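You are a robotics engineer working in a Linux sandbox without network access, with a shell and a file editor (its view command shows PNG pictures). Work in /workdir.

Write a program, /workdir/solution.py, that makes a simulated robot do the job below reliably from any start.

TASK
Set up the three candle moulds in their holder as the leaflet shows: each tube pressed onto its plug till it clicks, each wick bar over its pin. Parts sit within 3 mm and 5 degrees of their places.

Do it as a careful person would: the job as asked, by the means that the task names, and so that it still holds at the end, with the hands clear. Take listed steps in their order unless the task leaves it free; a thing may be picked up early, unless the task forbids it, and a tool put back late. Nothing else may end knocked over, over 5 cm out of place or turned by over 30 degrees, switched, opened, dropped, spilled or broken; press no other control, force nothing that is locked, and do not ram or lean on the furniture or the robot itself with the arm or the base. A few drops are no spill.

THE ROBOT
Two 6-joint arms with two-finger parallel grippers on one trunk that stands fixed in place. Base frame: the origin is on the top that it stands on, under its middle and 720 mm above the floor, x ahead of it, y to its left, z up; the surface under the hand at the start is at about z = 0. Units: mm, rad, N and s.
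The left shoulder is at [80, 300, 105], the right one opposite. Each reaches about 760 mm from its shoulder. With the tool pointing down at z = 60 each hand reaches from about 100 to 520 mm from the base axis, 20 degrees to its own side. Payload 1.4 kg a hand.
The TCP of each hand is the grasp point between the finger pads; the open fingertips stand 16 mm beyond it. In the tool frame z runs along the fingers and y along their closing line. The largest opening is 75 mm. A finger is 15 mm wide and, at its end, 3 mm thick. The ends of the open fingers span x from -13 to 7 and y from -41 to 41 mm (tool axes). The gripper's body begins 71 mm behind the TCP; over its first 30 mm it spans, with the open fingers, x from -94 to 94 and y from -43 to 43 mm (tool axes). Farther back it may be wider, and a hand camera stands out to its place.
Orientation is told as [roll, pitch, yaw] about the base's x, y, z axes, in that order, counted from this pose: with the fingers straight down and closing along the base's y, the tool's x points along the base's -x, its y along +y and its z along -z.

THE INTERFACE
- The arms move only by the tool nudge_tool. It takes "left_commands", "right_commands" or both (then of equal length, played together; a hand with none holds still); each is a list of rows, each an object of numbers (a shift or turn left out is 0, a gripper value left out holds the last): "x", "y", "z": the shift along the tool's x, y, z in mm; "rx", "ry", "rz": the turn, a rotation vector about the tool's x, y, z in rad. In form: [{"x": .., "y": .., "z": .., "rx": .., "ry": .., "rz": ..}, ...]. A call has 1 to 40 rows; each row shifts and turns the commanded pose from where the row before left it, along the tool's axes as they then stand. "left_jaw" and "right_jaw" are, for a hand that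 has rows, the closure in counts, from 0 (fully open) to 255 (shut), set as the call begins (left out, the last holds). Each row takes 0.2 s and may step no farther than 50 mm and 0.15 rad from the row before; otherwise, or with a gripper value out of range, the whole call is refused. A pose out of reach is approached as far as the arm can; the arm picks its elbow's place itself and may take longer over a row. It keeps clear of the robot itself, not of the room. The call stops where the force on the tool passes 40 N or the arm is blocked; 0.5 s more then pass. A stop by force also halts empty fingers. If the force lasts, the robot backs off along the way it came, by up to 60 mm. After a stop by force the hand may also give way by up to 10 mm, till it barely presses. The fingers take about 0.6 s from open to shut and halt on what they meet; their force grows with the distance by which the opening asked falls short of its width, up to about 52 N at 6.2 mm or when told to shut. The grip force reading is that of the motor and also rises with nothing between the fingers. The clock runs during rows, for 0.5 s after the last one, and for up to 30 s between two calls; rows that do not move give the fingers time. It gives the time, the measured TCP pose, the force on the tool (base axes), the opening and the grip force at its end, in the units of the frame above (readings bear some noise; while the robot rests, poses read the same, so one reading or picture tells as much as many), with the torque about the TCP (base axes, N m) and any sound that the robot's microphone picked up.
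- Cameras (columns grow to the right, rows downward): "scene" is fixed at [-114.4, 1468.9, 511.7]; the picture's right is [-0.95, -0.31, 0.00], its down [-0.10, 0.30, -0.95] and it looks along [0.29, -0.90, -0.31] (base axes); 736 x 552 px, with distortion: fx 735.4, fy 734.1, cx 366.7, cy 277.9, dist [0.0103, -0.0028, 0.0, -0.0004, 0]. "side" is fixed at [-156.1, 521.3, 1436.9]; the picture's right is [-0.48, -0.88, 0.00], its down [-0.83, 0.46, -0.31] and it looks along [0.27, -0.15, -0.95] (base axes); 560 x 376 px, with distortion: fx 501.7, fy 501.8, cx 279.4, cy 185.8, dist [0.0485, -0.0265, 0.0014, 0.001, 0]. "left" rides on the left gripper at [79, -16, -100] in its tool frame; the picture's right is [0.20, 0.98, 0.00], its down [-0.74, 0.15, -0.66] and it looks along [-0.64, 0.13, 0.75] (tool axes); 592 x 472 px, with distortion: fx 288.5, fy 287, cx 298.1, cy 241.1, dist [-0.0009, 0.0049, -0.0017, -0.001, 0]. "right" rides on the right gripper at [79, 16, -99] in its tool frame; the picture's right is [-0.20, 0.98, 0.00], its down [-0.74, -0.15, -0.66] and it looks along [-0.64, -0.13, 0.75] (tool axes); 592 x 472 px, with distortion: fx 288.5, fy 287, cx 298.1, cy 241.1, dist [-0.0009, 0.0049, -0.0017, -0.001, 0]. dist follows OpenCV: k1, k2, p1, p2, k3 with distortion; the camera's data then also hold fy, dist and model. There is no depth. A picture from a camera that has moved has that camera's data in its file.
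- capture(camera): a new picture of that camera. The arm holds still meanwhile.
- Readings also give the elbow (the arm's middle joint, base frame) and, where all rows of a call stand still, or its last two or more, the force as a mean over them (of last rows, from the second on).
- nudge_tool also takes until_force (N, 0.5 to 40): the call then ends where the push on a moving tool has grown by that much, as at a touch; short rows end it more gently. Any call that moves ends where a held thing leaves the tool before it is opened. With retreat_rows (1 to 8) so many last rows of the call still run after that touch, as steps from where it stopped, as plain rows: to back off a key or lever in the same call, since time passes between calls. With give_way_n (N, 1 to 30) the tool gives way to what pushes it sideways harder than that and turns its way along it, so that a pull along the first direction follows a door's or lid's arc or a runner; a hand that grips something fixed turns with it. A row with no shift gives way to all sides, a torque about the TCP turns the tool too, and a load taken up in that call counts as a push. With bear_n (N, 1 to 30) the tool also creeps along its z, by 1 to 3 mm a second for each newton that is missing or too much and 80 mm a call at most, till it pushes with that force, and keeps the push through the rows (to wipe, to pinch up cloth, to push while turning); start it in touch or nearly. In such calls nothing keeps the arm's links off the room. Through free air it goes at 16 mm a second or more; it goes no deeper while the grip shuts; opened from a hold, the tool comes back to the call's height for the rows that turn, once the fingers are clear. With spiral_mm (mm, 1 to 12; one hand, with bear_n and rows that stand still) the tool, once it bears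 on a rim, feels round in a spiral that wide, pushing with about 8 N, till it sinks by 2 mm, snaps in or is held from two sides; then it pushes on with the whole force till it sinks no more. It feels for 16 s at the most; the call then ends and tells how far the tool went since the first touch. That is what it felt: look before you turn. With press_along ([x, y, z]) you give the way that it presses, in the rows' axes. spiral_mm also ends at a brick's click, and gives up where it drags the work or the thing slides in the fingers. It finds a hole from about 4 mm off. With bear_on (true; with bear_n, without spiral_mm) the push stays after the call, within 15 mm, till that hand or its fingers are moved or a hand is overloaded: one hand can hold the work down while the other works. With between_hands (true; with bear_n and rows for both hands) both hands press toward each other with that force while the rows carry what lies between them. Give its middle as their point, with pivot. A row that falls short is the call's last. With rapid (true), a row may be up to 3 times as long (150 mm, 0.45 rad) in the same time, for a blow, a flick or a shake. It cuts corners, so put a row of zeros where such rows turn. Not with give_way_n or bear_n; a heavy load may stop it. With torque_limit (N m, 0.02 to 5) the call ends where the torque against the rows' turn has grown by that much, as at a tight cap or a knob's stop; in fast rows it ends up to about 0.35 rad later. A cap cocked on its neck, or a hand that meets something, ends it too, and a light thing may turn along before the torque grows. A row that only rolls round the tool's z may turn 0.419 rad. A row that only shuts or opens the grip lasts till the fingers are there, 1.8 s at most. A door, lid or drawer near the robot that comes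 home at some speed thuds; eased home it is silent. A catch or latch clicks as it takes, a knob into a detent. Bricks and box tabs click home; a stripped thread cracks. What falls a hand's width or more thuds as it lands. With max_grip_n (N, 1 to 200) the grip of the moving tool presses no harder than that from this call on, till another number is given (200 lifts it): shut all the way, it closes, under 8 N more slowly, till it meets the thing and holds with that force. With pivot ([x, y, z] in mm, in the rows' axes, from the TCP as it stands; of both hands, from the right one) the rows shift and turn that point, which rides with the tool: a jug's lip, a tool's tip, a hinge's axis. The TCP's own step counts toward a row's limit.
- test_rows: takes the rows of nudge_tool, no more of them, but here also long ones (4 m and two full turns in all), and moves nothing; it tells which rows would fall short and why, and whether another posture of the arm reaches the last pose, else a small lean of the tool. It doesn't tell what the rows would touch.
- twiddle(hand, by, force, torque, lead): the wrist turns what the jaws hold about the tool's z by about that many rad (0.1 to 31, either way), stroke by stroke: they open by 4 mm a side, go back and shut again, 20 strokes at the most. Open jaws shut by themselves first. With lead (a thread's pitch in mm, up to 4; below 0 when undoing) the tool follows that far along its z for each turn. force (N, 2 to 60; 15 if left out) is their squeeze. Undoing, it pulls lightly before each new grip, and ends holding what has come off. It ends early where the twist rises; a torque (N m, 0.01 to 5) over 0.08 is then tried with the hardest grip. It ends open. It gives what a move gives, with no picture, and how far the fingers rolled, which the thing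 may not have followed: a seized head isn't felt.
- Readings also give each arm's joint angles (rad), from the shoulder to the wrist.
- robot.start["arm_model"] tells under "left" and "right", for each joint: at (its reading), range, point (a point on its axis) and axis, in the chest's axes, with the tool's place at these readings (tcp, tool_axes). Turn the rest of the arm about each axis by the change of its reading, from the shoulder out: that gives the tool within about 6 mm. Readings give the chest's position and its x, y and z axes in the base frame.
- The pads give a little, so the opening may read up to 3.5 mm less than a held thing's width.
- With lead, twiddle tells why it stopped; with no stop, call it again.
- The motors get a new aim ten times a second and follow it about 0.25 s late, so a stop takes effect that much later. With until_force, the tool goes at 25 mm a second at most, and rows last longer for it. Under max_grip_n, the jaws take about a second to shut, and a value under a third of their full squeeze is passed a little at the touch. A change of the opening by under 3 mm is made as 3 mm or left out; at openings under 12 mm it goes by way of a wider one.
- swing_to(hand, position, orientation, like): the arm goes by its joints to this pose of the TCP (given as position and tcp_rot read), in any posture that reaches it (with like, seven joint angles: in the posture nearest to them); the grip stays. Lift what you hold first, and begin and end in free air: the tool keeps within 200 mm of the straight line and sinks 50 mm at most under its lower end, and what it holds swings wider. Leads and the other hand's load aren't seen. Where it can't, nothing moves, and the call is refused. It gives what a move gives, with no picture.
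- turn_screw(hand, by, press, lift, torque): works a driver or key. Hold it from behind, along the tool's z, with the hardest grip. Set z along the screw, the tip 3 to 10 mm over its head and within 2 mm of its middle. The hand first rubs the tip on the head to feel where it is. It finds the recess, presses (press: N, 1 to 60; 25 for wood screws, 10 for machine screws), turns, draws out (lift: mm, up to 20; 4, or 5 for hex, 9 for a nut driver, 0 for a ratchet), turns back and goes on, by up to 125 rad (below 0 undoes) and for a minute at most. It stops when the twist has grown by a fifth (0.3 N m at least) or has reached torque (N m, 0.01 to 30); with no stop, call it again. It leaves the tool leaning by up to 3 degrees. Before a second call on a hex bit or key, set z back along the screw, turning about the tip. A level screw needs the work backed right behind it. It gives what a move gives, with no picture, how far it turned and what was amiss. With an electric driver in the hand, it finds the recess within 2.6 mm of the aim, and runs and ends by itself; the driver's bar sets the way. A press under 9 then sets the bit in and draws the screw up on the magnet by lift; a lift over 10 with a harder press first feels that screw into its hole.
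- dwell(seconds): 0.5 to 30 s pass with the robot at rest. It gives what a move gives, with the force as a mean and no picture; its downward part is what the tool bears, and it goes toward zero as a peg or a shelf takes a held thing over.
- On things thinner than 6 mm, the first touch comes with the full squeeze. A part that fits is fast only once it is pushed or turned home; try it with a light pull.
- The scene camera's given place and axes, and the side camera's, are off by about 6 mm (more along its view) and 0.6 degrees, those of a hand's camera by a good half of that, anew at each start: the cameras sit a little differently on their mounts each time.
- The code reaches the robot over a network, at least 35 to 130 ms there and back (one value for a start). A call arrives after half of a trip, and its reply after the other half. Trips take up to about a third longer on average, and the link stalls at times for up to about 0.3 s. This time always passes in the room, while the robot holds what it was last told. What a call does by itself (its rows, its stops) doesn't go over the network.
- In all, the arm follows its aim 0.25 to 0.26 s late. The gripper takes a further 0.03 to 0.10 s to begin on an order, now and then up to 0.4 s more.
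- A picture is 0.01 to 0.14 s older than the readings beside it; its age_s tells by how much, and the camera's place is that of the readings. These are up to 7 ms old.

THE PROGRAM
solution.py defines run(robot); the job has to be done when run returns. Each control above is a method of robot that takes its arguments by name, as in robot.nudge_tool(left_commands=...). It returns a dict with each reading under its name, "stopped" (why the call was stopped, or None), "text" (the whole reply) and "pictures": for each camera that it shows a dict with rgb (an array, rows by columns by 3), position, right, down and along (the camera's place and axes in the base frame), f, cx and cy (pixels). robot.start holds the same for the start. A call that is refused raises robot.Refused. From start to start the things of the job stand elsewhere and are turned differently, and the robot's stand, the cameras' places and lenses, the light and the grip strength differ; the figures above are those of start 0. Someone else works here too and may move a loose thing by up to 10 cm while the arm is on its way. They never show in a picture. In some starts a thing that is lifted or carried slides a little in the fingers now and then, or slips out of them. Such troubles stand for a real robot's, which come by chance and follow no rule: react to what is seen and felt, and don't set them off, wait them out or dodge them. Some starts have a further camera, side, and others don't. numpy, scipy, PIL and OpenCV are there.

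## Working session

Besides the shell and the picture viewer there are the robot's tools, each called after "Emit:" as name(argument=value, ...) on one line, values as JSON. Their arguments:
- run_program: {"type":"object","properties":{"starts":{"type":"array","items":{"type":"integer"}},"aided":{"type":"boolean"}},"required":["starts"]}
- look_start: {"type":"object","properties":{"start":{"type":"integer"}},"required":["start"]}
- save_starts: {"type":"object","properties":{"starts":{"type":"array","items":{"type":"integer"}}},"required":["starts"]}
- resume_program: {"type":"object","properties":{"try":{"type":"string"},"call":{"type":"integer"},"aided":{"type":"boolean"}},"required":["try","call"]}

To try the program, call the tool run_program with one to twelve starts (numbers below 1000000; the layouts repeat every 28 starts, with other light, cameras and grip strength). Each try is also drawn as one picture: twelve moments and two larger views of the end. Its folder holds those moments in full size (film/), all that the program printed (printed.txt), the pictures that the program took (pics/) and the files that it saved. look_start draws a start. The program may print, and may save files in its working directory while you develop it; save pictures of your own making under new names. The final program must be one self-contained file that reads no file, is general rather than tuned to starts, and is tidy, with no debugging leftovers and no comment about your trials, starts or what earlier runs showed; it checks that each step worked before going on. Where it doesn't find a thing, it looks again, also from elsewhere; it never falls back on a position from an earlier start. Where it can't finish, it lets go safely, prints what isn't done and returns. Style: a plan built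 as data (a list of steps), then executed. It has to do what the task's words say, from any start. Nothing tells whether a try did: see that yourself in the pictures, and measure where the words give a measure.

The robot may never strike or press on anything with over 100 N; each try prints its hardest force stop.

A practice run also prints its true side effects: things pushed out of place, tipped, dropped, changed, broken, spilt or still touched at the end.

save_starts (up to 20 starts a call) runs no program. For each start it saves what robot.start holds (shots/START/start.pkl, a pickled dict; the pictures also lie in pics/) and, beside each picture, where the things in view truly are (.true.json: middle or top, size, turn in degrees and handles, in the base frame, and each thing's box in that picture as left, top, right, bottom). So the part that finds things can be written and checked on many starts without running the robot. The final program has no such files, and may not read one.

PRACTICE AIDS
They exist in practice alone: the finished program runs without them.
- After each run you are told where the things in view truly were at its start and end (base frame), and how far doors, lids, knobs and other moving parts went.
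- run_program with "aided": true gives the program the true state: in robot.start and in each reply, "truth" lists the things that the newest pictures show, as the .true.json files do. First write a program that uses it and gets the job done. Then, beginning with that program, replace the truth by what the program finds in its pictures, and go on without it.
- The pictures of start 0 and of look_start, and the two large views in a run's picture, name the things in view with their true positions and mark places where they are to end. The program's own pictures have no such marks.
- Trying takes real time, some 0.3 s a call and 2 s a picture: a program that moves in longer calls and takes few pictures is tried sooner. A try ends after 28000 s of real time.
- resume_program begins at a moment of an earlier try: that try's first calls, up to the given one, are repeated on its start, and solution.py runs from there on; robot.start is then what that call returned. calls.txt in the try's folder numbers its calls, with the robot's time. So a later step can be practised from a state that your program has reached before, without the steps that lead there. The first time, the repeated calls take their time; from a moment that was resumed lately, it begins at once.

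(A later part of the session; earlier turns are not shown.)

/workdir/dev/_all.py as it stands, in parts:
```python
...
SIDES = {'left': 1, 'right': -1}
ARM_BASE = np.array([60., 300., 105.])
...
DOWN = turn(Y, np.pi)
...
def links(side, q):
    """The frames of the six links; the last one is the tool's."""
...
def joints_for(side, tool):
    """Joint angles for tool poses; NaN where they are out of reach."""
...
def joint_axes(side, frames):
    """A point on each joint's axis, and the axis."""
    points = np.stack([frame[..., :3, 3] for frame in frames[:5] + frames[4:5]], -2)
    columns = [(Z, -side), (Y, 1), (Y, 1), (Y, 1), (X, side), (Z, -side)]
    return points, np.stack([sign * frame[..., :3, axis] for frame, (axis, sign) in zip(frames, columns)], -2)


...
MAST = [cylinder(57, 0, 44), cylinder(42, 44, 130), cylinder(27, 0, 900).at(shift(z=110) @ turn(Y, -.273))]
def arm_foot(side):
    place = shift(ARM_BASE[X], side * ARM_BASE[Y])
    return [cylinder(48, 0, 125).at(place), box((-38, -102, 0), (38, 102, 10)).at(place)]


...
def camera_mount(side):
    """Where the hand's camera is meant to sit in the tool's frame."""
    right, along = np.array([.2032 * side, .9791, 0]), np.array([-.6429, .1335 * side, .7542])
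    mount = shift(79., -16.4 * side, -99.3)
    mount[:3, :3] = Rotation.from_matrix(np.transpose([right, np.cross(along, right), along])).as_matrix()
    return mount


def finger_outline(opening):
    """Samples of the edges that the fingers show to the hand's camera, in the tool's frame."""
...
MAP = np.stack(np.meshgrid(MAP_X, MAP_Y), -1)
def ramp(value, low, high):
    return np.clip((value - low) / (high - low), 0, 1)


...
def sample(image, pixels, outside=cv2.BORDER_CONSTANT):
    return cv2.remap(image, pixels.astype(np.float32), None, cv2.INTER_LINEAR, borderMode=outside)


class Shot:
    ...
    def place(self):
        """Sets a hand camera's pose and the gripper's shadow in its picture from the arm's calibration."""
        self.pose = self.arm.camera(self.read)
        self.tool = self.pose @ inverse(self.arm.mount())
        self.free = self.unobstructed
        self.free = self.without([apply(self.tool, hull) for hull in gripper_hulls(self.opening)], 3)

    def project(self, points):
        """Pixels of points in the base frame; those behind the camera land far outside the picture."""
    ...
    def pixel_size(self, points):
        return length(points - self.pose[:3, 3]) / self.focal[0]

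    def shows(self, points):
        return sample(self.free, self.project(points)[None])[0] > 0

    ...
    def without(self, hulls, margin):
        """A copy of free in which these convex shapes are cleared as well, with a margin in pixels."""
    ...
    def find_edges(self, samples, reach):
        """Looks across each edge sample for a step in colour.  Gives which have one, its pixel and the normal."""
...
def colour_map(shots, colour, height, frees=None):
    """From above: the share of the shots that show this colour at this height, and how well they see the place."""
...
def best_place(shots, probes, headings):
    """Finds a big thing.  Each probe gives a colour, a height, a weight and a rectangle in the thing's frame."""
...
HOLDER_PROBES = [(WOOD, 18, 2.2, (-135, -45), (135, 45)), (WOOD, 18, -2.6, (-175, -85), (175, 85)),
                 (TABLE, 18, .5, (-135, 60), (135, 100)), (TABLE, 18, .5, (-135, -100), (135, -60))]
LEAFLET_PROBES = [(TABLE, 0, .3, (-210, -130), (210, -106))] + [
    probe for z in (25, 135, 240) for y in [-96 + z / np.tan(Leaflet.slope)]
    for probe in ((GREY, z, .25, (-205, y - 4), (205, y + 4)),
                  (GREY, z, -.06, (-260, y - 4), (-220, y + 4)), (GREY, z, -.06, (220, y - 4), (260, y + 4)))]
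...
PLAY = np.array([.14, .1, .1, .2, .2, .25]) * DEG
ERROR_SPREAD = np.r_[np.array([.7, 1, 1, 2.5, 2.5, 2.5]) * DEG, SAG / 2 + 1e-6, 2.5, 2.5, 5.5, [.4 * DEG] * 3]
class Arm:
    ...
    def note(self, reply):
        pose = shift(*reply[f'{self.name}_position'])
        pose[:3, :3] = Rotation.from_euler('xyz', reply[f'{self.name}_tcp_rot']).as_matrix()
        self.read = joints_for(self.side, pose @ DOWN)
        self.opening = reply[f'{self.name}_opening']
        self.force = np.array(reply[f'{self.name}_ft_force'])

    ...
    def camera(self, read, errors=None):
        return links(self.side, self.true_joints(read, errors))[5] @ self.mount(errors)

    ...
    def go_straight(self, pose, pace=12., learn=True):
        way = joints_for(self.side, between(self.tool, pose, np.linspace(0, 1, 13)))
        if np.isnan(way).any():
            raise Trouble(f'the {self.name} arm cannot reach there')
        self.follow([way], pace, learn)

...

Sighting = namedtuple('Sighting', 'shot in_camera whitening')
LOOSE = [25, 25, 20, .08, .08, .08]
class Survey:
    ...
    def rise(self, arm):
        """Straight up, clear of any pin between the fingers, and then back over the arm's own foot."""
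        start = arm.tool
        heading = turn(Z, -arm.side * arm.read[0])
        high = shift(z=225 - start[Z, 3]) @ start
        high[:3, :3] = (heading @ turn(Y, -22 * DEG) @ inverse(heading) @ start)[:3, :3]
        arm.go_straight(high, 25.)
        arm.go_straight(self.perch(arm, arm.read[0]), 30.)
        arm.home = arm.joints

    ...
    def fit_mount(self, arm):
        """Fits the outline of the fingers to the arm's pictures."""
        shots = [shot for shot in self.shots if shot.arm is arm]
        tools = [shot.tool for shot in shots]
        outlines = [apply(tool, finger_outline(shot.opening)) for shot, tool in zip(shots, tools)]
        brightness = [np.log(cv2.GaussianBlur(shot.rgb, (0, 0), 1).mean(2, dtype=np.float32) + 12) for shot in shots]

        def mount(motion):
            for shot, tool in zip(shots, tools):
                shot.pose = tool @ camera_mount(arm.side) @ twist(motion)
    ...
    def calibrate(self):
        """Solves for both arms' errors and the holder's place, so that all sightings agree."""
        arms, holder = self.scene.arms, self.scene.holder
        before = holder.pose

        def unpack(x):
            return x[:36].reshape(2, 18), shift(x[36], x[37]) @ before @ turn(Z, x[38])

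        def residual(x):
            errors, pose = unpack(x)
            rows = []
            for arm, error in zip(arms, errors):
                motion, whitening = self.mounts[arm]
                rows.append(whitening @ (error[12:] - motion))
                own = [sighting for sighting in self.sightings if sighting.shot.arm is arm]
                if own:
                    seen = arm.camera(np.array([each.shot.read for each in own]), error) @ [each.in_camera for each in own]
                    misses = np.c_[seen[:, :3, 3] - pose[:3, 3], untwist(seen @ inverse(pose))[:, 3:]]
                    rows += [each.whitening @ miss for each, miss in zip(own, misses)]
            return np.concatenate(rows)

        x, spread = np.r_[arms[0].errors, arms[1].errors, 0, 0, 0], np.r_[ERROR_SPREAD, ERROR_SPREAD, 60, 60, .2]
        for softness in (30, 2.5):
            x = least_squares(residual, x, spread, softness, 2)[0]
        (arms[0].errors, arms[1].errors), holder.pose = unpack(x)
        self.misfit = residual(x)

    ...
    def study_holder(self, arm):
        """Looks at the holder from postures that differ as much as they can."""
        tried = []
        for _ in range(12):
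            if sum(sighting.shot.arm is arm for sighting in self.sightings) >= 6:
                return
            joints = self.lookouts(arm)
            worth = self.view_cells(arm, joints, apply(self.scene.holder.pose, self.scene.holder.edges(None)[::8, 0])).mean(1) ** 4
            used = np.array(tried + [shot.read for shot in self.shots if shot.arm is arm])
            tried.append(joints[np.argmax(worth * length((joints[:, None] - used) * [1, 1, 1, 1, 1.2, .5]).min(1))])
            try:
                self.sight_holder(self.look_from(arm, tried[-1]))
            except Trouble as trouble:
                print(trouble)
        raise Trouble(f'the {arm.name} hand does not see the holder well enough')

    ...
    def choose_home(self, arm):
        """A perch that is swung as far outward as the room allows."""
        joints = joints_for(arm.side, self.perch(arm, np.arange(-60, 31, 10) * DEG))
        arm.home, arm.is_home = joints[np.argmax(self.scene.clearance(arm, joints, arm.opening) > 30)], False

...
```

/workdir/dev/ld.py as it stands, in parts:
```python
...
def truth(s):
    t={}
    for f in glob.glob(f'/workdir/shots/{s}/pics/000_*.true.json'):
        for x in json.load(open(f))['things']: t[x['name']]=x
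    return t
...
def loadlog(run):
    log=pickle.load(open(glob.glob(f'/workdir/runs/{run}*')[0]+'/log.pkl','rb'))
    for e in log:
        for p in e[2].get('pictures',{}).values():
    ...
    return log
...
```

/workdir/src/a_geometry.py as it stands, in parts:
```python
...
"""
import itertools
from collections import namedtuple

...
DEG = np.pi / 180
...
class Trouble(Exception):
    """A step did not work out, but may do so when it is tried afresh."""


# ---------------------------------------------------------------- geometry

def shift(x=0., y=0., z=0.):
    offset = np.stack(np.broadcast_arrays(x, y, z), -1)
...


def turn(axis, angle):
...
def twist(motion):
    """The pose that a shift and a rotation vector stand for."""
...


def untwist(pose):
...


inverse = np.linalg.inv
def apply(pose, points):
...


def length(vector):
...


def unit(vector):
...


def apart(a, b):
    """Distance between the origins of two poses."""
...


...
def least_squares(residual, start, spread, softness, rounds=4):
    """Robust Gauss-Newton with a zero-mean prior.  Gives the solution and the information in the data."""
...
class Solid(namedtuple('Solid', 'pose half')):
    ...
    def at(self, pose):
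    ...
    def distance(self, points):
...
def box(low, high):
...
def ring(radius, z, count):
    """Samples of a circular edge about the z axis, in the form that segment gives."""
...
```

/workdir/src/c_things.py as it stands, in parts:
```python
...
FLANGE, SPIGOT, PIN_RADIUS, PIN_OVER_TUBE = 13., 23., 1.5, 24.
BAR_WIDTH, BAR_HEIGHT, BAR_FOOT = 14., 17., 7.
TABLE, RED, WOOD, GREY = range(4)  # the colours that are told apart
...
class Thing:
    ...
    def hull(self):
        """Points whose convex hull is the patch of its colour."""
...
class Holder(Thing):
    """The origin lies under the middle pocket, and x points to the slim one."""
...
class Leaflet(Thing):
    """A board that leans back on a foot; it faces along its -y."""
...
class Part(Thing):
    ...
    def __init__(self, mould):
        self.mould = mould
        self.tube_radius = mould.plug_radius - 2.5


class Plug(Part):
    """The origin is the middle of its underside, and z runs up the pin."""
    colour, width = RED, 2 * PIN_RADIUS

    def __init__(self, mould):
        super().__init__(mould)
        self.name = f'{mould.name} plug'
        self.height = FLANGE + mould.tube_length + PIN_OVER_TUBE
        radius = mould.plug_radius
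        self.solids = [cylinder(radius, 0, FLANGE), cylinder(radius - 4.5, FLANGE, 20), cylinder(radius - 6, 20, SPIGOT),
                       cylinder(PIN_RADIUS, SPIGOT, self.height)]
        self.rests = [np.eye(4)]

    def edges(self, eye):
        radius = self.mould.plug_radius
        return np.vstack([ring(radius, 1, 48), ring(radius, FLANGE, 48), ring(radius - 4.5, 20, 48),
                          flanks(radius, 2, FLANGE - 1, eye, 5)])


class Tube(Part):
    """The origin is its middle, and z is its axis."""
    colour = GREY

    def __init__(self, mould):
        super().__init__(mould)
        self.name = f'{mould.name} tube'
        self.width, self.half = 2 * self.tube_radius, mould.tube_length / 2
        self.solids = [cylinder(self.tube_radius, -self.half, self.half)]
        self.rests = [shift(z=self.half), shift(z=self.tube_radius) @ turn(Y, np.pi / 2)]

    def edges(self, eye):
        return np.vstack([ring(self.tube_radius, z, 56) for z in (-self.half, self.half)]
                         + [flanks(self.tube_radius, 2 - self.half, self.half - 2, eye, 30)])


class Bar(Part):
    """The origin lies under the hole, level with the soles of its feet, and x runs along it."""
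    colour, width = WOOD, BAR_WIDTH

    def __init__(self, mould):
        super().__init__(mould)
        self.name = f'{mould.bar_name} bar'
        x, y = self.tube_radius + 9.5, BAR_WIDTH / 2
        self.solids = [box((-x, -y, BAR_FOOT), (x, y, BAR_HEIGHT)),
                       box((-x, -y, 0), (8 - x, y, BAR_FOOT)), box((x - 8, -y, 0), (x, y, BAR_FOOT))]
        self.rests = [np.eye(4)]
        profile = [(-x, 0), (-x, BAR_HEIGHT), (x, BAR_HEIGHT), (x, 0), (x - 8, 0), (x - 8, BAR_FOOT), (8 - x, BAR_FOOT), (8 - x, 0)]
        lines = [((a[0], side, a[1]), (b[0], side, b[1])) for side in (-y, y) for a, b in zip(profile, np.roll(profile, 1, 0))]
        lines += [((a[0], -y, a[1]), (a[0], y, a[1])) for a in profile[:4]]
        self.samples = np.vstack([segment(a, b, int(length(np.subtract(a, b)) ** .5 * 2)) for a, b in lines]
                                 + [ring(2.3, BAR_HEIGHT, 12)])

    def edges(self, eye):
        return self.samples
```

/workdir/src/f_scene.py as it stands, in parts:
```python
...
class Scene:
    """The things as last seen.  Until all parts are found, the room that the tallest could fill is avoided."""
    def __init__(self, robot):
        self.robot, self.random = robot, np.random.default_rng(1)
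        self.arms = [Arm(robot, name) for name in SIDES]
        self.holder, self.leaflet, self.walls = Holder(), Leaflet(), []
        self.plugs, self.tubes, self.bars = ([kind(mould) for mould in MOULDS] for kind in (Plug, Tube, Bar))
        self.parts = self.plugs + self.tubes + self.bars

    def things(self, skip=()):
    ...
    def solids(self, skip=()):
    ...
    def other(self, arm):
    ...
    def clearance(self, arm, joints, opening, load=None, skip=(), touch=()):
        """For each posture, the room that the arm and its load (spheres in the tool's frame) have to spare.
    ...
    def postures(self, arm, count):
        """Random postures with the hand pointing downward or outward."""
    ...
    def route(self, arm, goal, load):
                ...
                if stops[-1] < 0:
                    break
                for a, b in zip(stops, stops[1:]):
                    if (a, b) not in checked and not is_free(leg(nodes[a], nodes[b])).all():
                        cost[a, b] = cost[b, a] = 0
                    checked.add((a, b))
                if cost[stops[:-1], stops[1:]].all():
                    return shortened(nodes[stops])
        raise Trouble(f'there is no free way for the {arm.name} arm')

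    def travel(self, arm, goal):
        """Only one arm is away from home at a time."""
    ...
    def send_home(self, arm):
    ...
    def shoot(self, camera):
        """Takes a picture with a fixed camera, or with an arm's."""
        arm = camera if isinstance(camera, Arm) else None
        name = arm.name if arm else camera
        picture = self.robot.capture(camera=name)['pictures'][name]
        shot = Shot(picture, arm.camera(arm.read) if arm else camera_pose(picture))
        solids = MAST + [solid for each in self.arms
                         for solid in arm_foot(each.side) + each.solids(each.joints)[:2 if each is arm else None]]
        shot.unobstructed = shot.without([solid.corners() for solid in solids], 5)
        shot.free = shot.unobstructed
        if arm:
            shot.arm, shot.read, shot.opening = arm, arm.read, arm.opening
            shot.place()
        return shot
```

```bash
cd /workdir; cat > src/g_survey.py <<'E'
# ---------------------------------------------------------------- calibrating the arms

Sighting = namedtuple('Sighting', 'in_camera whitening')
LOOSE = np.array([25, 25, 20, .08, .08, .08])


class Calibration:
    """The fingers show how each hand's camera is mounted, and the holder shows how each arm is bent."""

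    def __init__(self, scene):
        self.scene, self.mounts, self.sightings = scene, {}, {}

    def count(self, arm):
        return sum(shot.arm is arm for shot in self.sightings)

    def fit_mount(self, arm, shots):
        """Fits the outline of the fingers to the arm's pictures."""
        tools = [shot.tool for shot in shots]
        outlines = [apply(tool, finger_outline(shot.opening)) for shot, tool in zip(shots, tools)]
        brightness = [np.log(cv2.GaussianBlur(shot.rgb, (0, 0), 1).mean(2, dtype=np.float32) + 12) for shot in shots]

        def mount(motion):
            for shot, tool in zip(shots, tools):
                shot.pose = tool @ camera_mount(arm.side) @ twist(motion)

        def contrast(offset):
            mount(np.r_[offset, 0, 0, 0])
            total = 0
            for shot, outline, image in zip(shots, outlines, brightness):
                pixels = shot.project(outline)
                across = 2 * unit(pixels[:, 1] - pixels[:, 0]) @ [[0, 1], [-1, 0]]
                total += np.minimum(np.abs(np.diff(sample(image, pixels[:, 0] + [across, -across]), axis=0)), .5).sum()
            return total

        def residual(motion):
            mount(motion)
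            return np.concatenate([np.sum((shot.project(outline[found, 0]) - pixels) * normal, 1)
                                   for shot, outline, (found, pixels, normal) in zip(shots, outlines, edges)]) / .6

        sideways = np.arange(-9, 9.1, 1.5)
        motion = np.r_[max(itertools.product(sideways, sideways, range(-18, 19, 4)), key=contrast), 0, 0, 0]
        for reach in (5, 3, 2):
            mount(motion)
            edges = [shot.find_edges(outline, reach) for shot, outline in zip(shots, outlines)]
            motion, information = least_squares(residual, motion, ERROR_SPREAD[12:], reach / 2.5)
        self.mounts[arm] = motion, np.linalg.cholesky(information / len(shots) + 1e-6 * np.eye(6)).T
        arm.errors[12:] = motion
        for shot in shots:
            shot.place()

    def sight_holder(self, shot):
        """Fits the holder in a hand's picture and, if it fits well, calibrates anew."""
        scene, holder = self.scene, self.scene.holder
        shot.place()
        if shot.shows(apply(holder.pose, holder.edges(None)[:, 0])).mean() < .5:
            return
        pose, starts = holder.pose, [holder.pose]
        for spread in (1, .4, .2) if self.count(shot.arm) < 4 else (.3,):
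            wobble = scene.random.normal(size=(30, 6)) * [0, 0, 14, .05, .05, .05] * spread
            overlap, pose = shot.overlap(holder, np.r_[[pose], pose @ twist(wobble)], shot.free, 90 * spread)
            starts.append(pose)
        flips = [np.eye(4)] + ([] if self.sightings else [shift(-10) @ turn(Z, np.pi)])
        fit, flip = max(((shot.fit(holder, start @ flip, LOOSE, scene.solids([holder]), reaches=(8, 5, 3, 2, 2)), flip)
                         for start in starts for flip in flips), key=lambda each: each[0].count)
        if overlap < .6 or fit.support < .65 or fit.count < 110:
            return
        holder.pose = holder.pose @ flip
        origins, axes = joint_axes(shot.arm.side, links(shot.arm.side, shot.read))
        play = np.c_[np.cross(axes, fit.pose[:3, 3] - origins), axes].T * PLAY
        covariance = inverse(fit.information + np.diag(LOOSE ** -2.)) + play @ play.T + np.diag([.04] * 3 + [1e-7] * 3)
        self.sightings[shot] = Sighting(inverse(shot.pose) @ fit.pose, inverse(np.linalg.cholesky(covariance)))
        self.solve()

    def misses(self, arm, errors, pose):
        """For each of an arm's sightings, how far it is from this pose of the holder, in standard deviations."""
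        shots = [shot for shot in self.sightings if shot.arm is arm]
        if not shots:
            return {}
        seen = arm.camera(np.array([shot.read for shot in shots]), errors) @ [self.sightings[shot].in_camera for shot in shots]
        offsets = np.c_[seen[:, :3, 3] - pose[:3, 3], untwist(seen @ inverse(pose))[:, 3:]]
        return {shot: self.sightings[shot].whitening @ offset for shot, offset in zip(shots, offsets)}

    def solve(self):
        """Solves for both arms' errors and the holder's place, so that all sightings agree."""
        arms, holder = self.scene.arms, self.scene.holder
        before = holder.pose

        def unpack(x):
            return x[:36].reshape(2, 18), shift(x[36], x[37]) @ before @ turn(Z, x[38])

        def residual(x):
            errors, pose = unpack(x)
            rows = []
            for arm, error in zip(arms, errors):
                motion, whitening = self.mounts[arm]
                rows += [whitening @ (error[12:] - motion), *self.misses(arm, error, pose).values()]
            return np.concatenate(rows)

        x, spread = np.r_[arms[0].errors, arms[1].errors, 0, 0, 0], np.r_[ERROR_SPREAD, ERROR_SPREAD, 60, 60, .2]
        for softness in (30, 2.5):
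            x = least_squares(residual, x, spread, softness, 2)[0]
        (arms[0].errors, arms[1].errors), holder.pose = unpack(x)

    def review(self, arm):
        """Fits anew the sightings that disagree with the rest, and drops those that still do."""
        for again in (True, False):
            for shot, miss in self.misses(arm, arm.errors, self.scene.holder.pose).items():
                if length(miss) > 7:
                    del self.sightings[shot]
                    self.solve()
                    if again:
                        self.sight_holder(shot)


E
cat > src/h_survey.py <<'E'
# ---------------------------------------------------------------- finding things

Find = namedtuple('Find', 'score part pose')
ON_TABLE = np.array([12, 12, 2, .01, .01, .2])


def perch(arm, swing):
    """A posture with the hand held high, close over the arm's foot."""
    foot = shift(ARM_BASE[X], arm.side * ARM_BASE[Y])
    return joints_for(arm.side, foot @ turn(Z, -arm.side * swing) @ shift(190, 0, 250) @ turn(Y, -22 * DEG) @ DOWN)


class Survey:
    """Takes pictures from wherever they are needed, and finds the things in them."""

    def __init__(self, scene):
        self.scene, self.calibration, self.shots = scene, Calibration(scene), []

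    def shots_of(self, *arms):
        return [shot for shot in self.shots if shot.arm in arms]

    def look_from(self, arm, joints):
        self.scene.travel(arm, joints)
        self.shots.append(self.scene.shoot(arm))
        return self.shots[-1]

    def look_from_best(self, arm, joints, worth):
        """Looks from the worthiest of these postures that the arm can get to."""
        for index in np.argsort(-worth)[:6]:
            with contextlib.suppress(NoWay):
                return self.look_from(arm, joints[index])
        raise NoWay(f'the {arm.name} hand finds no place to look from')

    def rise(self, arm):
        """Straight up, clear of any pin between the fingers, and then back over the arm's own foot."""
        start, swing = arm.tool, arm.read[0]
        heading = turn(Z, -arm.side * swing)
        high = shift(z=225 - start[Z, 3]) @ start
        high[:3, :3] = (heading @ turn(Y, -22 * DEG) @ inverse(heading) @ start)[:3, :3]
        arm.go_straight(high, 25.)
        arm.home = perch(arm, swing)
        arm.go_straight(links(arm.side, arm.home)[5], 30.)

    def choose_home(self, arm):
        """A perch that is swung as far outward as the room allows."""
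        joints = perch(arm, np.arange(-60, 31, 10) * DEG)
        arm.home, arm.is_home = joints[np.argmax(self.scene.clearance(arm, joints, arm.opening) > 30)], False

    def find_furniture(self):
        """Places the holder, the leaflet, the table and, beyond its long edges, walls to keep away from."""
        scene = self.scene
        for shot in self.shots_of(*scene.arms):
            shot.place()
        if not self.calibration.sightings:
            score, pose = best_place(self.shots, HOLDER_PROBES, np.arange(0, 180, 5) * DEG)
            scene.holder.pose = pose if score > 1 else None
        score, pose = best_place(self.shots, LEAFLET_PROBES, np.arange(0, 360, 5) * DEG)
        scene.leaflet.pose = pose if score > .6 else None
        if scene.holder.pose is not None:
            table = (colour_map(self.shots, TABLE, 0.)[0] > .6).astype(np.uint8)
            patches = cv2.connectedComponents(cv2.morphologyEx(table, cv2.MORPH_OPEN, np.ones((9, 9))))[1]
            cells = MAP[patches == 1 + np.argmax(np.bincount(patches.ravel())[1:])]
            low, high = np.percentile((cells - scene.holder.pose[:2, 3]) @ scene.holder.pose[:2, :2], [.3, 99.7], axis=0)
            scene.table = box((*low, -50), (*high, 0)).at(scene.holder.pose)
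            scene.walls = [box((-2e3, y, -1e3), (2e3, y + 500, 2e3)).at(scene.holder.pose) for y in (low[Y] - 530, high[Y] + 30)]

    def study_holder(self, arm):
        """Calibrates an arm on the holder, seen from postures that differ as much as they can."""
        scene, calibration = self.scene, self.calibration
        for shot in self.shots_of(arm):
            calibration.sight_holder(shot)
        for _ in range(14):
            if calibration.count(arm) >= 6:
                calibration.review(arm)
            if calibration.count(arm) >= 6:
                return
            joints = self.lookouts(arm)
            seen = scene.view(arm, joints, apply(scene.holder.pose, scene.holder.edges(None)[::8, 0])).mean(1)
            used = np.array([shot.read for shot in self.shots_of(arm)])
            novelty = length((joints[:, None] - used) * [1, 1, 1, 1, 1.2, .5]).min(1)
            calibration.sight_holder(self.look_from_best(arm, joints, seen ** 4 * novelty))
        raise Trouble(f'the {arm.name} hand does not see the holder well enough')

    def lookouts(self, arm):
        scene = self.scene
        joints = scene.postures(arm, 2500)
        joints = joints[(joints[:, 1] < 30 * DEG) & (links(arm.side, joints)[5][:, Z, 3] > 190)]
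        return joints[scene.clearance(arm, joints, arm.opening) > 25]

    def look_further(self, shots, interest=1):
        """Looks at those parts of the table within reach that these shots show least."""
        scene = self.scene
        cells = np.dstack([MAP, 0 * MAP[..., 0]])[::8, ::8].reshape(-1, 3)
        reach = np.min([length(cells - ARM_BASE * (1, side, 0)) for side in SIDES.values()], 0)
        gaps = np.min([solid.distance(cells) for solid in scene.solids() + MAST + arm_foot(1) + arm_foot(-1)], 0)
        wanted = (scene.table.distance(cells) < 1) & (reach < 780) & (cells[:, X] > -200) & (gaps > 15)
        seen = colour_map(shots, TABLE, 0., [scene.unhidden(shot) for shot in shots])[1][::8, ::8].ravel()
        need = (interest * np.exp(-seen / .2))[wanted]
        offers = []
        for arm in scene.arms:
            joints = self.lookouts(arm)
            offers.append((arm, joints, scene.view(arm, joints, cells[wanted]) @ need * (.7 if arm.is_home else 1)))
        return self.look_from_best(*max(offers, key=lambda offer: offer[2].max()))

    def seeds(self, shots, frees, colour, height):
        """Places on the table where the shots agree on a patch of this colour."""
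        share = cv2.GaussianBlur(colour_map(shots, colour, height, frees)[0], (0, 0), 1.2)
        peaks = (share > .3) & (share == cv2.dilate(share, np.ones((9, 9))))
        places = MAP[peaks][np.argsort(-share[peaks])]
        return places[self.scene.table.distance(np.c_[places, 0 * places[:, 0]]) < 1][:14]

    def identify(self, part, place, shots, frees, reach=30):
        """The best pose of a part near a place, for each of the ways in which it may rest."""
        point = np.r_[place, 15]
        around = point + np.r_[[(0, 0, 0)], ring(25, 0, 8)[:, 0]]
        worth = [sample(free, shot.project(around)[None]).mean() ** 2 / max(shot.pixel_size(point), .6)
                 for shot, free in zip(shots, frees)]
        views = [(shots[k], frees[k], worth[k]) for k in np.argsort(worth)[::-1][:3] if worth[k] > .15 * max(worth)]
        finds = []
        for rest in part.rests if views else ():
            poses = shift(*place) @ turn(Z, np.arange(0, 180, 12 if part.shows_heading(rest) else 180) * DEG) @ rest
            shot, free, _ = views[0]
            score, pose = shot.overlap(part, poses, free, reach)
            if score > .35:
                fit = shot.fit(part, pose, ON_TABLE, self.scene.solids([part]), reaches=(4, 3, 2))
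                scores = [shot.overlap(part, [fit.pose], free, 6)[0] for shot, free, _ in views]
                score = .7 * np.average(scores, weights=[view[2] for view in views]) + .3 * fit.support
                finds.append(Find(score, part, part.rested(fit.pose)))
        return finds

    def find_parts(self, shots):
        """Gives each missing part the pose that suits it best, as long as no better claim lies there."""
        scene = self.scene
        frees = [scene.unhidden(shot) for shot in shots]
        finds = []
        for parts, height in ((scene.plugs, 12), (scene.tubes, 28), (scene.bars, 13)):
            if any(part.pose is None for part in parts):
                finds += [find for place in self.seeds(shots, frees, parts[0].colour, height)
                          for part in parts for find in self.identify(part, place, shots, frees)]
        self.finds = finds
        claimed = []
        for score, part, pose in sorted(finds, key=lambda find: -find.score):
            if score > .6 and not any(part.colour == other.part.colour and apart(pose, other.pose) < 35 for other in claimed):
                claimed.append(Find(score, part, pose))
                if part.pose is None:
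                    part.pose = pose

    def begin(self):
        scene = self.scene
        for arm in scene.arms:
            self.shots.append(scene.shoot(arm))
            self.rise(arm)
        self.shots += [scene.shoot(name) for name in scene.robot.start['pictures'] if name not in SIDES]
        for arm in scene.arms:
            for swing in (70, 35, 0):
                self.look_from(arm, perch(arm, swing * DEG))
            arm.is_home = True
            self.calibration.fit_mount(arm, self.shots_of(arm))
        self.find_furniture()
        for arm in scene.arms:
            self.choose_home(arm)
            scene.send_home(arm)
        for arm in scene.arms:
            self.study_holder(arm)
        self.find_furniture()
        for _ in range(4):
            self.look_further(self.shots_of(*scene.arms))
        self.find_furniture()
        self.find_parts(self.shots_of(*scene.arms))


E
python3 - <<'E'
p='src/a_geometry.py'; s=open(p).read()
s=s.replace("import itertools\n","import contextlib\nimport copy\nimport itertools\n")
s=s.replace('''tried afresh."""
''','''tried afresh."""


class NoWay(Trouble):
    """An arm cannot get to a posture; it has not moved."""
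''')
open(p,'w').write(s)
p='src/f_scene.py'; s=open(p).read()
s=s.replace("raise Trouble(f'there is no free way","raise NoWay(f'there is no free way")
s=s.replace("self.holder, self.leaflet, self.walls = Holder(), Leaflet(), []","self.holder, self.leaflet, self.table, self.walls = Holder(), Leaflet(), None, []\n        self.lenses = {}")
s=s.rstrip('\n')
s=s.replace('''            shot.place()
        return shot''','''            shot.place()
            self.lenses[arm] = shot
        return shot

    def unhidden(self, shot, skip=()):
        """The pixels of a shot that show neither the robot nor a known thing."""
        return shot.without([apply(thing.pose, thing.hull()) for thing in self.things(skip)], 2)

    def view(self, arm, joints, points, near=420.):
        """For each posture, how well the hand's camera would see each of these points (0 to 1)."""
        lens = copy.copy(self.lenses[arm])
        lens.unobstructed, lens.opening = np.pad(np.ones(np.subtract(lens.free.shape, 24), np.uint8), 12), arm.opening
        lens.place()
        cameras = links(arm.side, joints)[5] @ arm.mount()
        offsets = points - cameras[:, None, :3, 3]
        seen = sample(lens.free, lens.project(apply(lens.pose @ inverse(cameras), points)))
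        return seen * ramp(length(offsets), near + 340, near) * ramp(-unit(offsets)[..., Z], .35, .65)


''')
open(p,'w').write(s)
p='src/c_things.py'; s=open(p).read()
s=s.replace('''        self.tube_radius = mould.plug_radius - 2.5
''','''        self.tube_radius = mould.plug_radius - 2.5

    def shows_heading(self, pose):
        """Whether a turn about the vertical changes it."""
        return not self.round or abs(pose[Z, Z]) < .9

    def rested(self, pose):
        """The nearest pose in which it rests on the table."""
        rest = max(self.rests, key=lambda each: -abs(abs(each[Z, Z]) - abs(pose[Z, Z])))
        axis = Z if self.round else X
        heading = np.arctan2(pose[Y, axis], pose[X, axis]) if self.shows_heading(rest) else 0.
        return shift(*pose[:2, 3]) @ turn(Z, heading) @ rest
''')
s=s.replace("colour, width = RED, 2 * PIN_RADIUS","colour, width, round = RED, 2 * PIN_RADIUS, True")
s=s.replace('''    """The origin is its middle, and z is its axis."""
    colour = GREY''','''    """The origin is its middle, and z is its axis."""
    colour, round = GREY, True''')
s=s.replace("colour, width = WOOD, BAR_WIDTH","colour, width, round = WOOD, BAR_WIDTH, False")
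open(p,'w').write(s)
E
cat >> dev/ld.py <<'E'
class Still:
    def __init__(s,log): s.start=log[0][2];s.reply=None
    def capture(s,camera): return s.reply
def shots_from(run):
    """scene, survey with all the pictures of a logged run, not yet calibrated"""
    log=loadlog(run);robot=Still(log);scene=Scene(robot);sv=Survey(scene)
    for i,(n,k,r) in enumerate(log[1:],1):
        if n=='capture':
            robot.reply=r;arm=[a for a in scene.arms if a.name==k['camera']]
            sv.shots.append(scene.shoot(arm[0] if arm else k['camera']));sv.shots[-1].call=i
        elif 'left_position' in r:
            for a in scene.arms: a.note(r)
    return scene,sv
def calibrated(run,n=99):
    scene,sv=shots_from(run);c=sv.calibration;sv.shots=sv.shots[:n]
    allshots=sv.shots;sv.shots=[s for s in allshots if not s.arm]+[s for a in scene.arms for s in [s for s in allshots if s.arm is a][:4]]
    for a in scene.arms: c.fit_mount(a,sv.shots_of(a))
    sv.find_furniture();sv.shots=allshots
    for a in scene.arms:
        for sh in sv.shots_of(a): c.sight_holder(sh)
        c.review(a)
    sv.find_furniture()
    for a in scene.arms: sv.choose_home(a)
    return scene,sv
TN={'slim plug':'slim mould plug','middle plug':'middle mould plug','stout plug':'stout mould plug','slim tube':'slim mould tube','middle tube':'middle mould tube','stout tube':'stout mould tube','short bar':'short wick bar','middle bar':'middle wick bar','long bar':'long wick bar'}
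E
cat > dev/s2.py <<'E'
from ld import *
for run in sys.argv[1:]:
    t=time.time();scene,sv=calibrated(run);c=sv.calibration
    print(run,'holder',untwist(scene.holder.pose),time.time()-t)
    for a in scene.arms: print(a.name,a.errors[:6]/DEG,np.array([length(m) for m in c.misses(a,a.errors,scene.holder.pose).values()]))
    t=time.time();sv.find_parts(sv.shots_of(*scene.arms));print('find',time.time()-t)
    tr=truth(int(run.split('start')[1]))
    for p in scene.parts:
        x=tr[TN[p.name]]
        near=sorted([f for f in sv.finds if f.part.colour==p.colour and length(f.pose[:2,3]-x['centre'][:2])<35],key=lambda f:-f.score)
        best={}
        for f in near: best.setdefault((f.part.name,round(f.pose[2,2])),round(float(f.score),2))
        print(' ',p.name,None if p.pose is None else p.pose[:2,3]-x['centre'][:2],best)
    print('  false',[(f.part.name,f.pose[:2,3].round(),round(f.score,2)) for f in sv.finds if f.score>.45 and min(length(f.pose[:2,3]-x['centre'][:2]) for x in tr.values())>35][:5])
E
python3 dev/s2.py 009_start0 009_start3 009_start6
```

```text
009_start0 holder [332.66 195.77   0.     0.     0.     1.58] 16.581997632980347
left [-0.18  0.21 -0.67  0.15  0.06 -1.13] [2.27 2.55 4.01 3.12 1.89]
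right [ 0.34  1.71 -2.45 -0.24  0.44 -6.76] [0.98 3.43 2.82 2.61 2.28 3.3  2.01]
find 4.070878982543945
  slim plug [-5.83  6.37] {('slim plug', 1): 0.76, ('middle plug', 1): 0.51, ('stout plug', 1): 0.34}
  middle plug [-2.96  4.72] {('middle plug', 1): 0.82, ('slim plug', 1): 0.69, ('stout plug', 1): 0.57}
  stout plug [-3.11  5.68] {('stout plug', 1): 0.86, ('middle plug', 1): 0.69, ('slim plug', 1): 0.55}
  slim tube [-12.85   9.12] {('slim tube', 0): 0.72, ('middle tube', 0): 0.6, ('stout tube', 0): 0.47, ('stout tube', 1): 0.43}
  middle tube [-4.22  4.8 ] {('middle tube', 0): 0.87, ('slim tube', 0): 0.55, ('stout tube', 0): 0.53, ('stout tube', 1): 0.41, ('middle tube', 1): 0.39, ('slim tube', 1): 0.31}
  stout tube [ 7.83 -5.36] {('stout tube', 0): 0.91, ('middle tube', 0): 0.58, ('stout tube', 1): 0.51, ('middle tube', 1): 0.45, ('slim tube', 1): 0.37}
  short bar [3.22 0.41] {('short bar', 1): 0.89, ('middle bar', 1): 0.76, ('long bar', 1): 0.67}
  middle bar [1.19 0.33] {('middle bar', 1): 0.81, ('long bar', 1): 0.69, ('short bar', 1): 0.68}
  long bar [2.3  5.85] {('long bar', 1): 0.93, ('middle bar', 1): 0.8, ('short bar', 1): 0.79}
  false [('stout tube', array([  35., -406.]), np.float64(0.47)), ('stout tube', array([  76., -221.]), np.float64(0.47)), ('short bar', array([555., 818.]), np.float64(0.48)), ('middle bar', array([556., 818.]), np.float64(0.51)), ('long bar', array([557., 816.]), np.float64(0.49))]
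009_start3 holder [404.78 -19.79   0.     0.     0.     0.03] 17.7823269367218
left [-0.95  0.44 -1.33  0.8   2.6   0.1 ] [1.06 2.53 1.49 3.42 1.41 1.8  1.97]
right [ 2.4  -0.2  -1.26 -3.28  2.16  0.42] [1.48 2.27 1.51 1.9  1.37]
find 4.6176159381866455
  slim plug [ 0.91 18.5 ] {('slim plug', 1): 0.81, ('middle plug', 1): 0.45, ('stout plug', 1): 0.35}
  middle plug [10.97 16.87] {('middle plug', 1): 0.85, ('slim plug', 1): 0.68, ('stout plug', 1): 0.57}
  stout plug [12.93 11.75] {('stout plug', 1): 0.8, ('middle plug', 1): 0.7, ('slim plug', 1): 0.52}
  slim tube [11.34  1.94] {('slim tube', 0): 0.92, ('middle tube', 0): 0.64, ('stout tube', 1): 0.51, ('stout tube', 0): 0.49, ('slim tube', 1): 0.45}
  middle tube [12.99  7.61] {('middle tube', 0): 0.91, ('slim tube', 0): 0.65, ('stout tube', 0): 0.6, ('stout tube', 1): 0.52, ('middle tube', 1): 0.48, ('slim tube', 1): 0.46}
  stout tube [ 6.3  10.07] {('stout tube', 0): 0.75, ('stout tube', 1): 0.56, ('middle tube', 0): 0.52, ('middle tube', 1): 0.45, ('slim tube', 1): 0.41, ('slim tube', 0): 0.37}
  short bar [ 6.31 13.05] {('short bar', 1): 0.87, ('middle bar', 1): 0.73, ('long bar', 1): 0.68}
  middle bar [5.19 9.65] {('middle bar', 1): 0.91, ('long bar', 1): 0.78, ('short bar', 1): 0.75}
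  long bar [10.66  3.98] {('long bar', 1): 0.91, ('middle bar', 1): 0.81, ('short bar', 1): 0.76}
  false [('slim tube', array([274., 215.]), np.float64(0.48)), ('slim tube', array([53., -5.]), np.float64(0.49)), ('middle tube', array([ 50., -10.]), np.float64(0.48)), ('stout tube', array([42., -6.]), np.float64(0.52)), ('stout tube', array([ 41., -22.]), np.float64(0.49))]
009_start6 holder [ 273.07 -262.39    0.      0.      0.      1.54] 16.5550799369812
left [ 1.68  0.6  -1.93 -0.8   0.19 -2.73] [1.66 1.62 1.08 2.36 1.73 1.73 2.59]
right [-0.99 -0.35 -0.11  2.2   0.65 -5.23] [1.33 2.18 1.35 1.64 2.07 2.11]
find 4.547879934310913
  slim plug [ 6.49 -2.09] {('slim plug', 1): 0.8, ('middle plug', 1): 0.5, ('stout plug', 1): 0.34}
  middle plug [ 3.03 -2.62] {('middle plug', 1): 0.81, ('slim plug', 1): 0.62, ('stout plug', 1): 0.58}
  stout plug [ -3.45 -10.97] {('stout plug', 1): 0.85, ('middle plug', 1): 0.67, ('slim plug', 1): 0.54}
  slim tube [-10.32 -12.17] {('slim tube', 0): 0.9, ('middle tube', 0): 0.59, ('stout tube', 1): 0.39, ('middle tube', 1): 0.35, ('slim tube', 1): 0.34}
  middle tube [-7.93 -5.03] {('middle tube', 0): 0.92, ('stout tube', 0): 0.66, ('slim tube', 0): 0.62, ('stout tube', 1): 0.57, ('middle tube', 1): 0.56, ('slim tube', 1): 0.5}
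  stout tube [-17.99 -10.17] {('stout tube', 0): 0.84, ('middle tube', 0): 0.64, ('stout tube', 1): 0.62, ('slim tube', 0): 0.52, ('middle tube', 1): 0.47, ('slim tube', 1): 0.37}
  short bar [-13.43 -14.66] {('short bar', 1): 0.89, ('middle bar', 1): 0.73, ('long bar', 1): 0.59}
  middle bar [-11.04  -9.54] {('middle bar', 1): 0.87, ('short bar', 1): 0.74, ('long bar', 1): 0.73}
  long bar [-0.08 -7.76] {('long bar', 1): 0.85, ('middle bar', 1): 0.75, ('short bar', 1): 0.7}
  false [('slim tube', array([ 189., -680.]), np.float64(0.5)), ('middle tube', array([ 194., -677.]), np.float64(0.58)), ('middle bar', array([ 581., -908.]), np.float64(0.46)), ('long bar', array([ 586., -908.]), np.float64(0.46)), ('short bar', array([ 410., -909.]), np.float64(0.46))]
```

```bash
cd /workdir; cat > dev/s3.py <<'E'
from ld import *
for run in sys.argv[1:]:
    scene,sv=calibrated(run);c=sv.calibration
    sv.find_parts(sv.shots_of(*scene.arms))
    tr=truth(int(run.split('start')[1]))
    print(run,'holder',untwist(scene.holder.pose))
    for a in scene.arms:
        A=[];B=[];Zs=[]
        for sh in sv.shots_of(a):
            for p in scene.parts:
                if length(sh.pose[:3,3]-p.pose[:3,3])>520: continue
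                sc,pose=sh.overlap(p,[p.pose],scene.unhidden(sh,[p]),20)
                if sc<.7: continue
                f=sh.fit(p,pose,[12,12,.1,.001,.001,.2],scene.solids([p]))
                if f.support>.6 and f.count>30: A.append(f.pose[:2,3]);B.append(tr[TN[p.name]]['centre'][:2])
        A=np.array(A);B=np.array(B);o=np.array([60,300*a.side])
        from scipy.optimize import least_squares as ls
        def res(x,scale=True):
            R=turn(Z,x[2])[:2,:2]
            return ((A-o)@R.T*(1+x[3])+o+x[:2]-B).ravel()
        r=ls(res,np.zeros(4),loss='soft_l1');
        print(' ',a.name,len(A),'shift',r.x[:2],'rot',r.x[2]/DEG,'scale%',r.x[3]*100,'rms',np.sqrt(np.mean(r.fun**2)),'offs',a.errors[:6]/DEG)
E
python3 dev/s3.py 009_start0 009_start3 009_start6
```

```text
009_start0 holder [332.66 195.77   0.     0.     0.     1.58]
  left 23 shift [ 4.4  -0.48] rot -0.4770178534244714 scale% -1.3035563653074071 rms 2.7081440126245986 offs [-0.18  0.21 -0.67  0.15  0.06 -1.13]
  right 23 shift [-5.26  6.57] rot -0.5263964141075481 scale% -0.9225198957963702 rms 2.3567731945912644 offs [ 0.34  1.71 -2.45 -0.24  0.44 -6.76]
009_start3 holder [404.78 -19.79   0.     0.     0.     0.03]
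  left 34 shift [ 3.81 -3.39] rot -1.9057513755905844 scale% -0.8426845642120984 rms 2.3737976138621057 offs [-0.95  0.44 -1.33  0.8   2.6   0.1 ]
  right 31 shift [-15.08  -0.79] rot -1.3737172409347902 scale% -0.33175008253717275 rms 1.3682852441357913 offs [ 2.4  -0.2  -1.26 -3.28  2.16  0.42]
009_start6 holder [ 273.07 -262.39    0.      0.      0.      1.54]
  left 15 shift [-8.69 -1.41] rot 1.704317074605296 scale% -0.3661130571062448 rms 1.7434626812555425 offs [ 1.68  0.6  -1.93 -0.8   0.19 -2.73]
  right 28 shift [10.3   2.09] rot 1.533639149723406 scale% -0.7553910170995592 rms 2.0079337134233826 offs [-0.99 -0.35 -0.11  2.2   0.65 -5.23]
```

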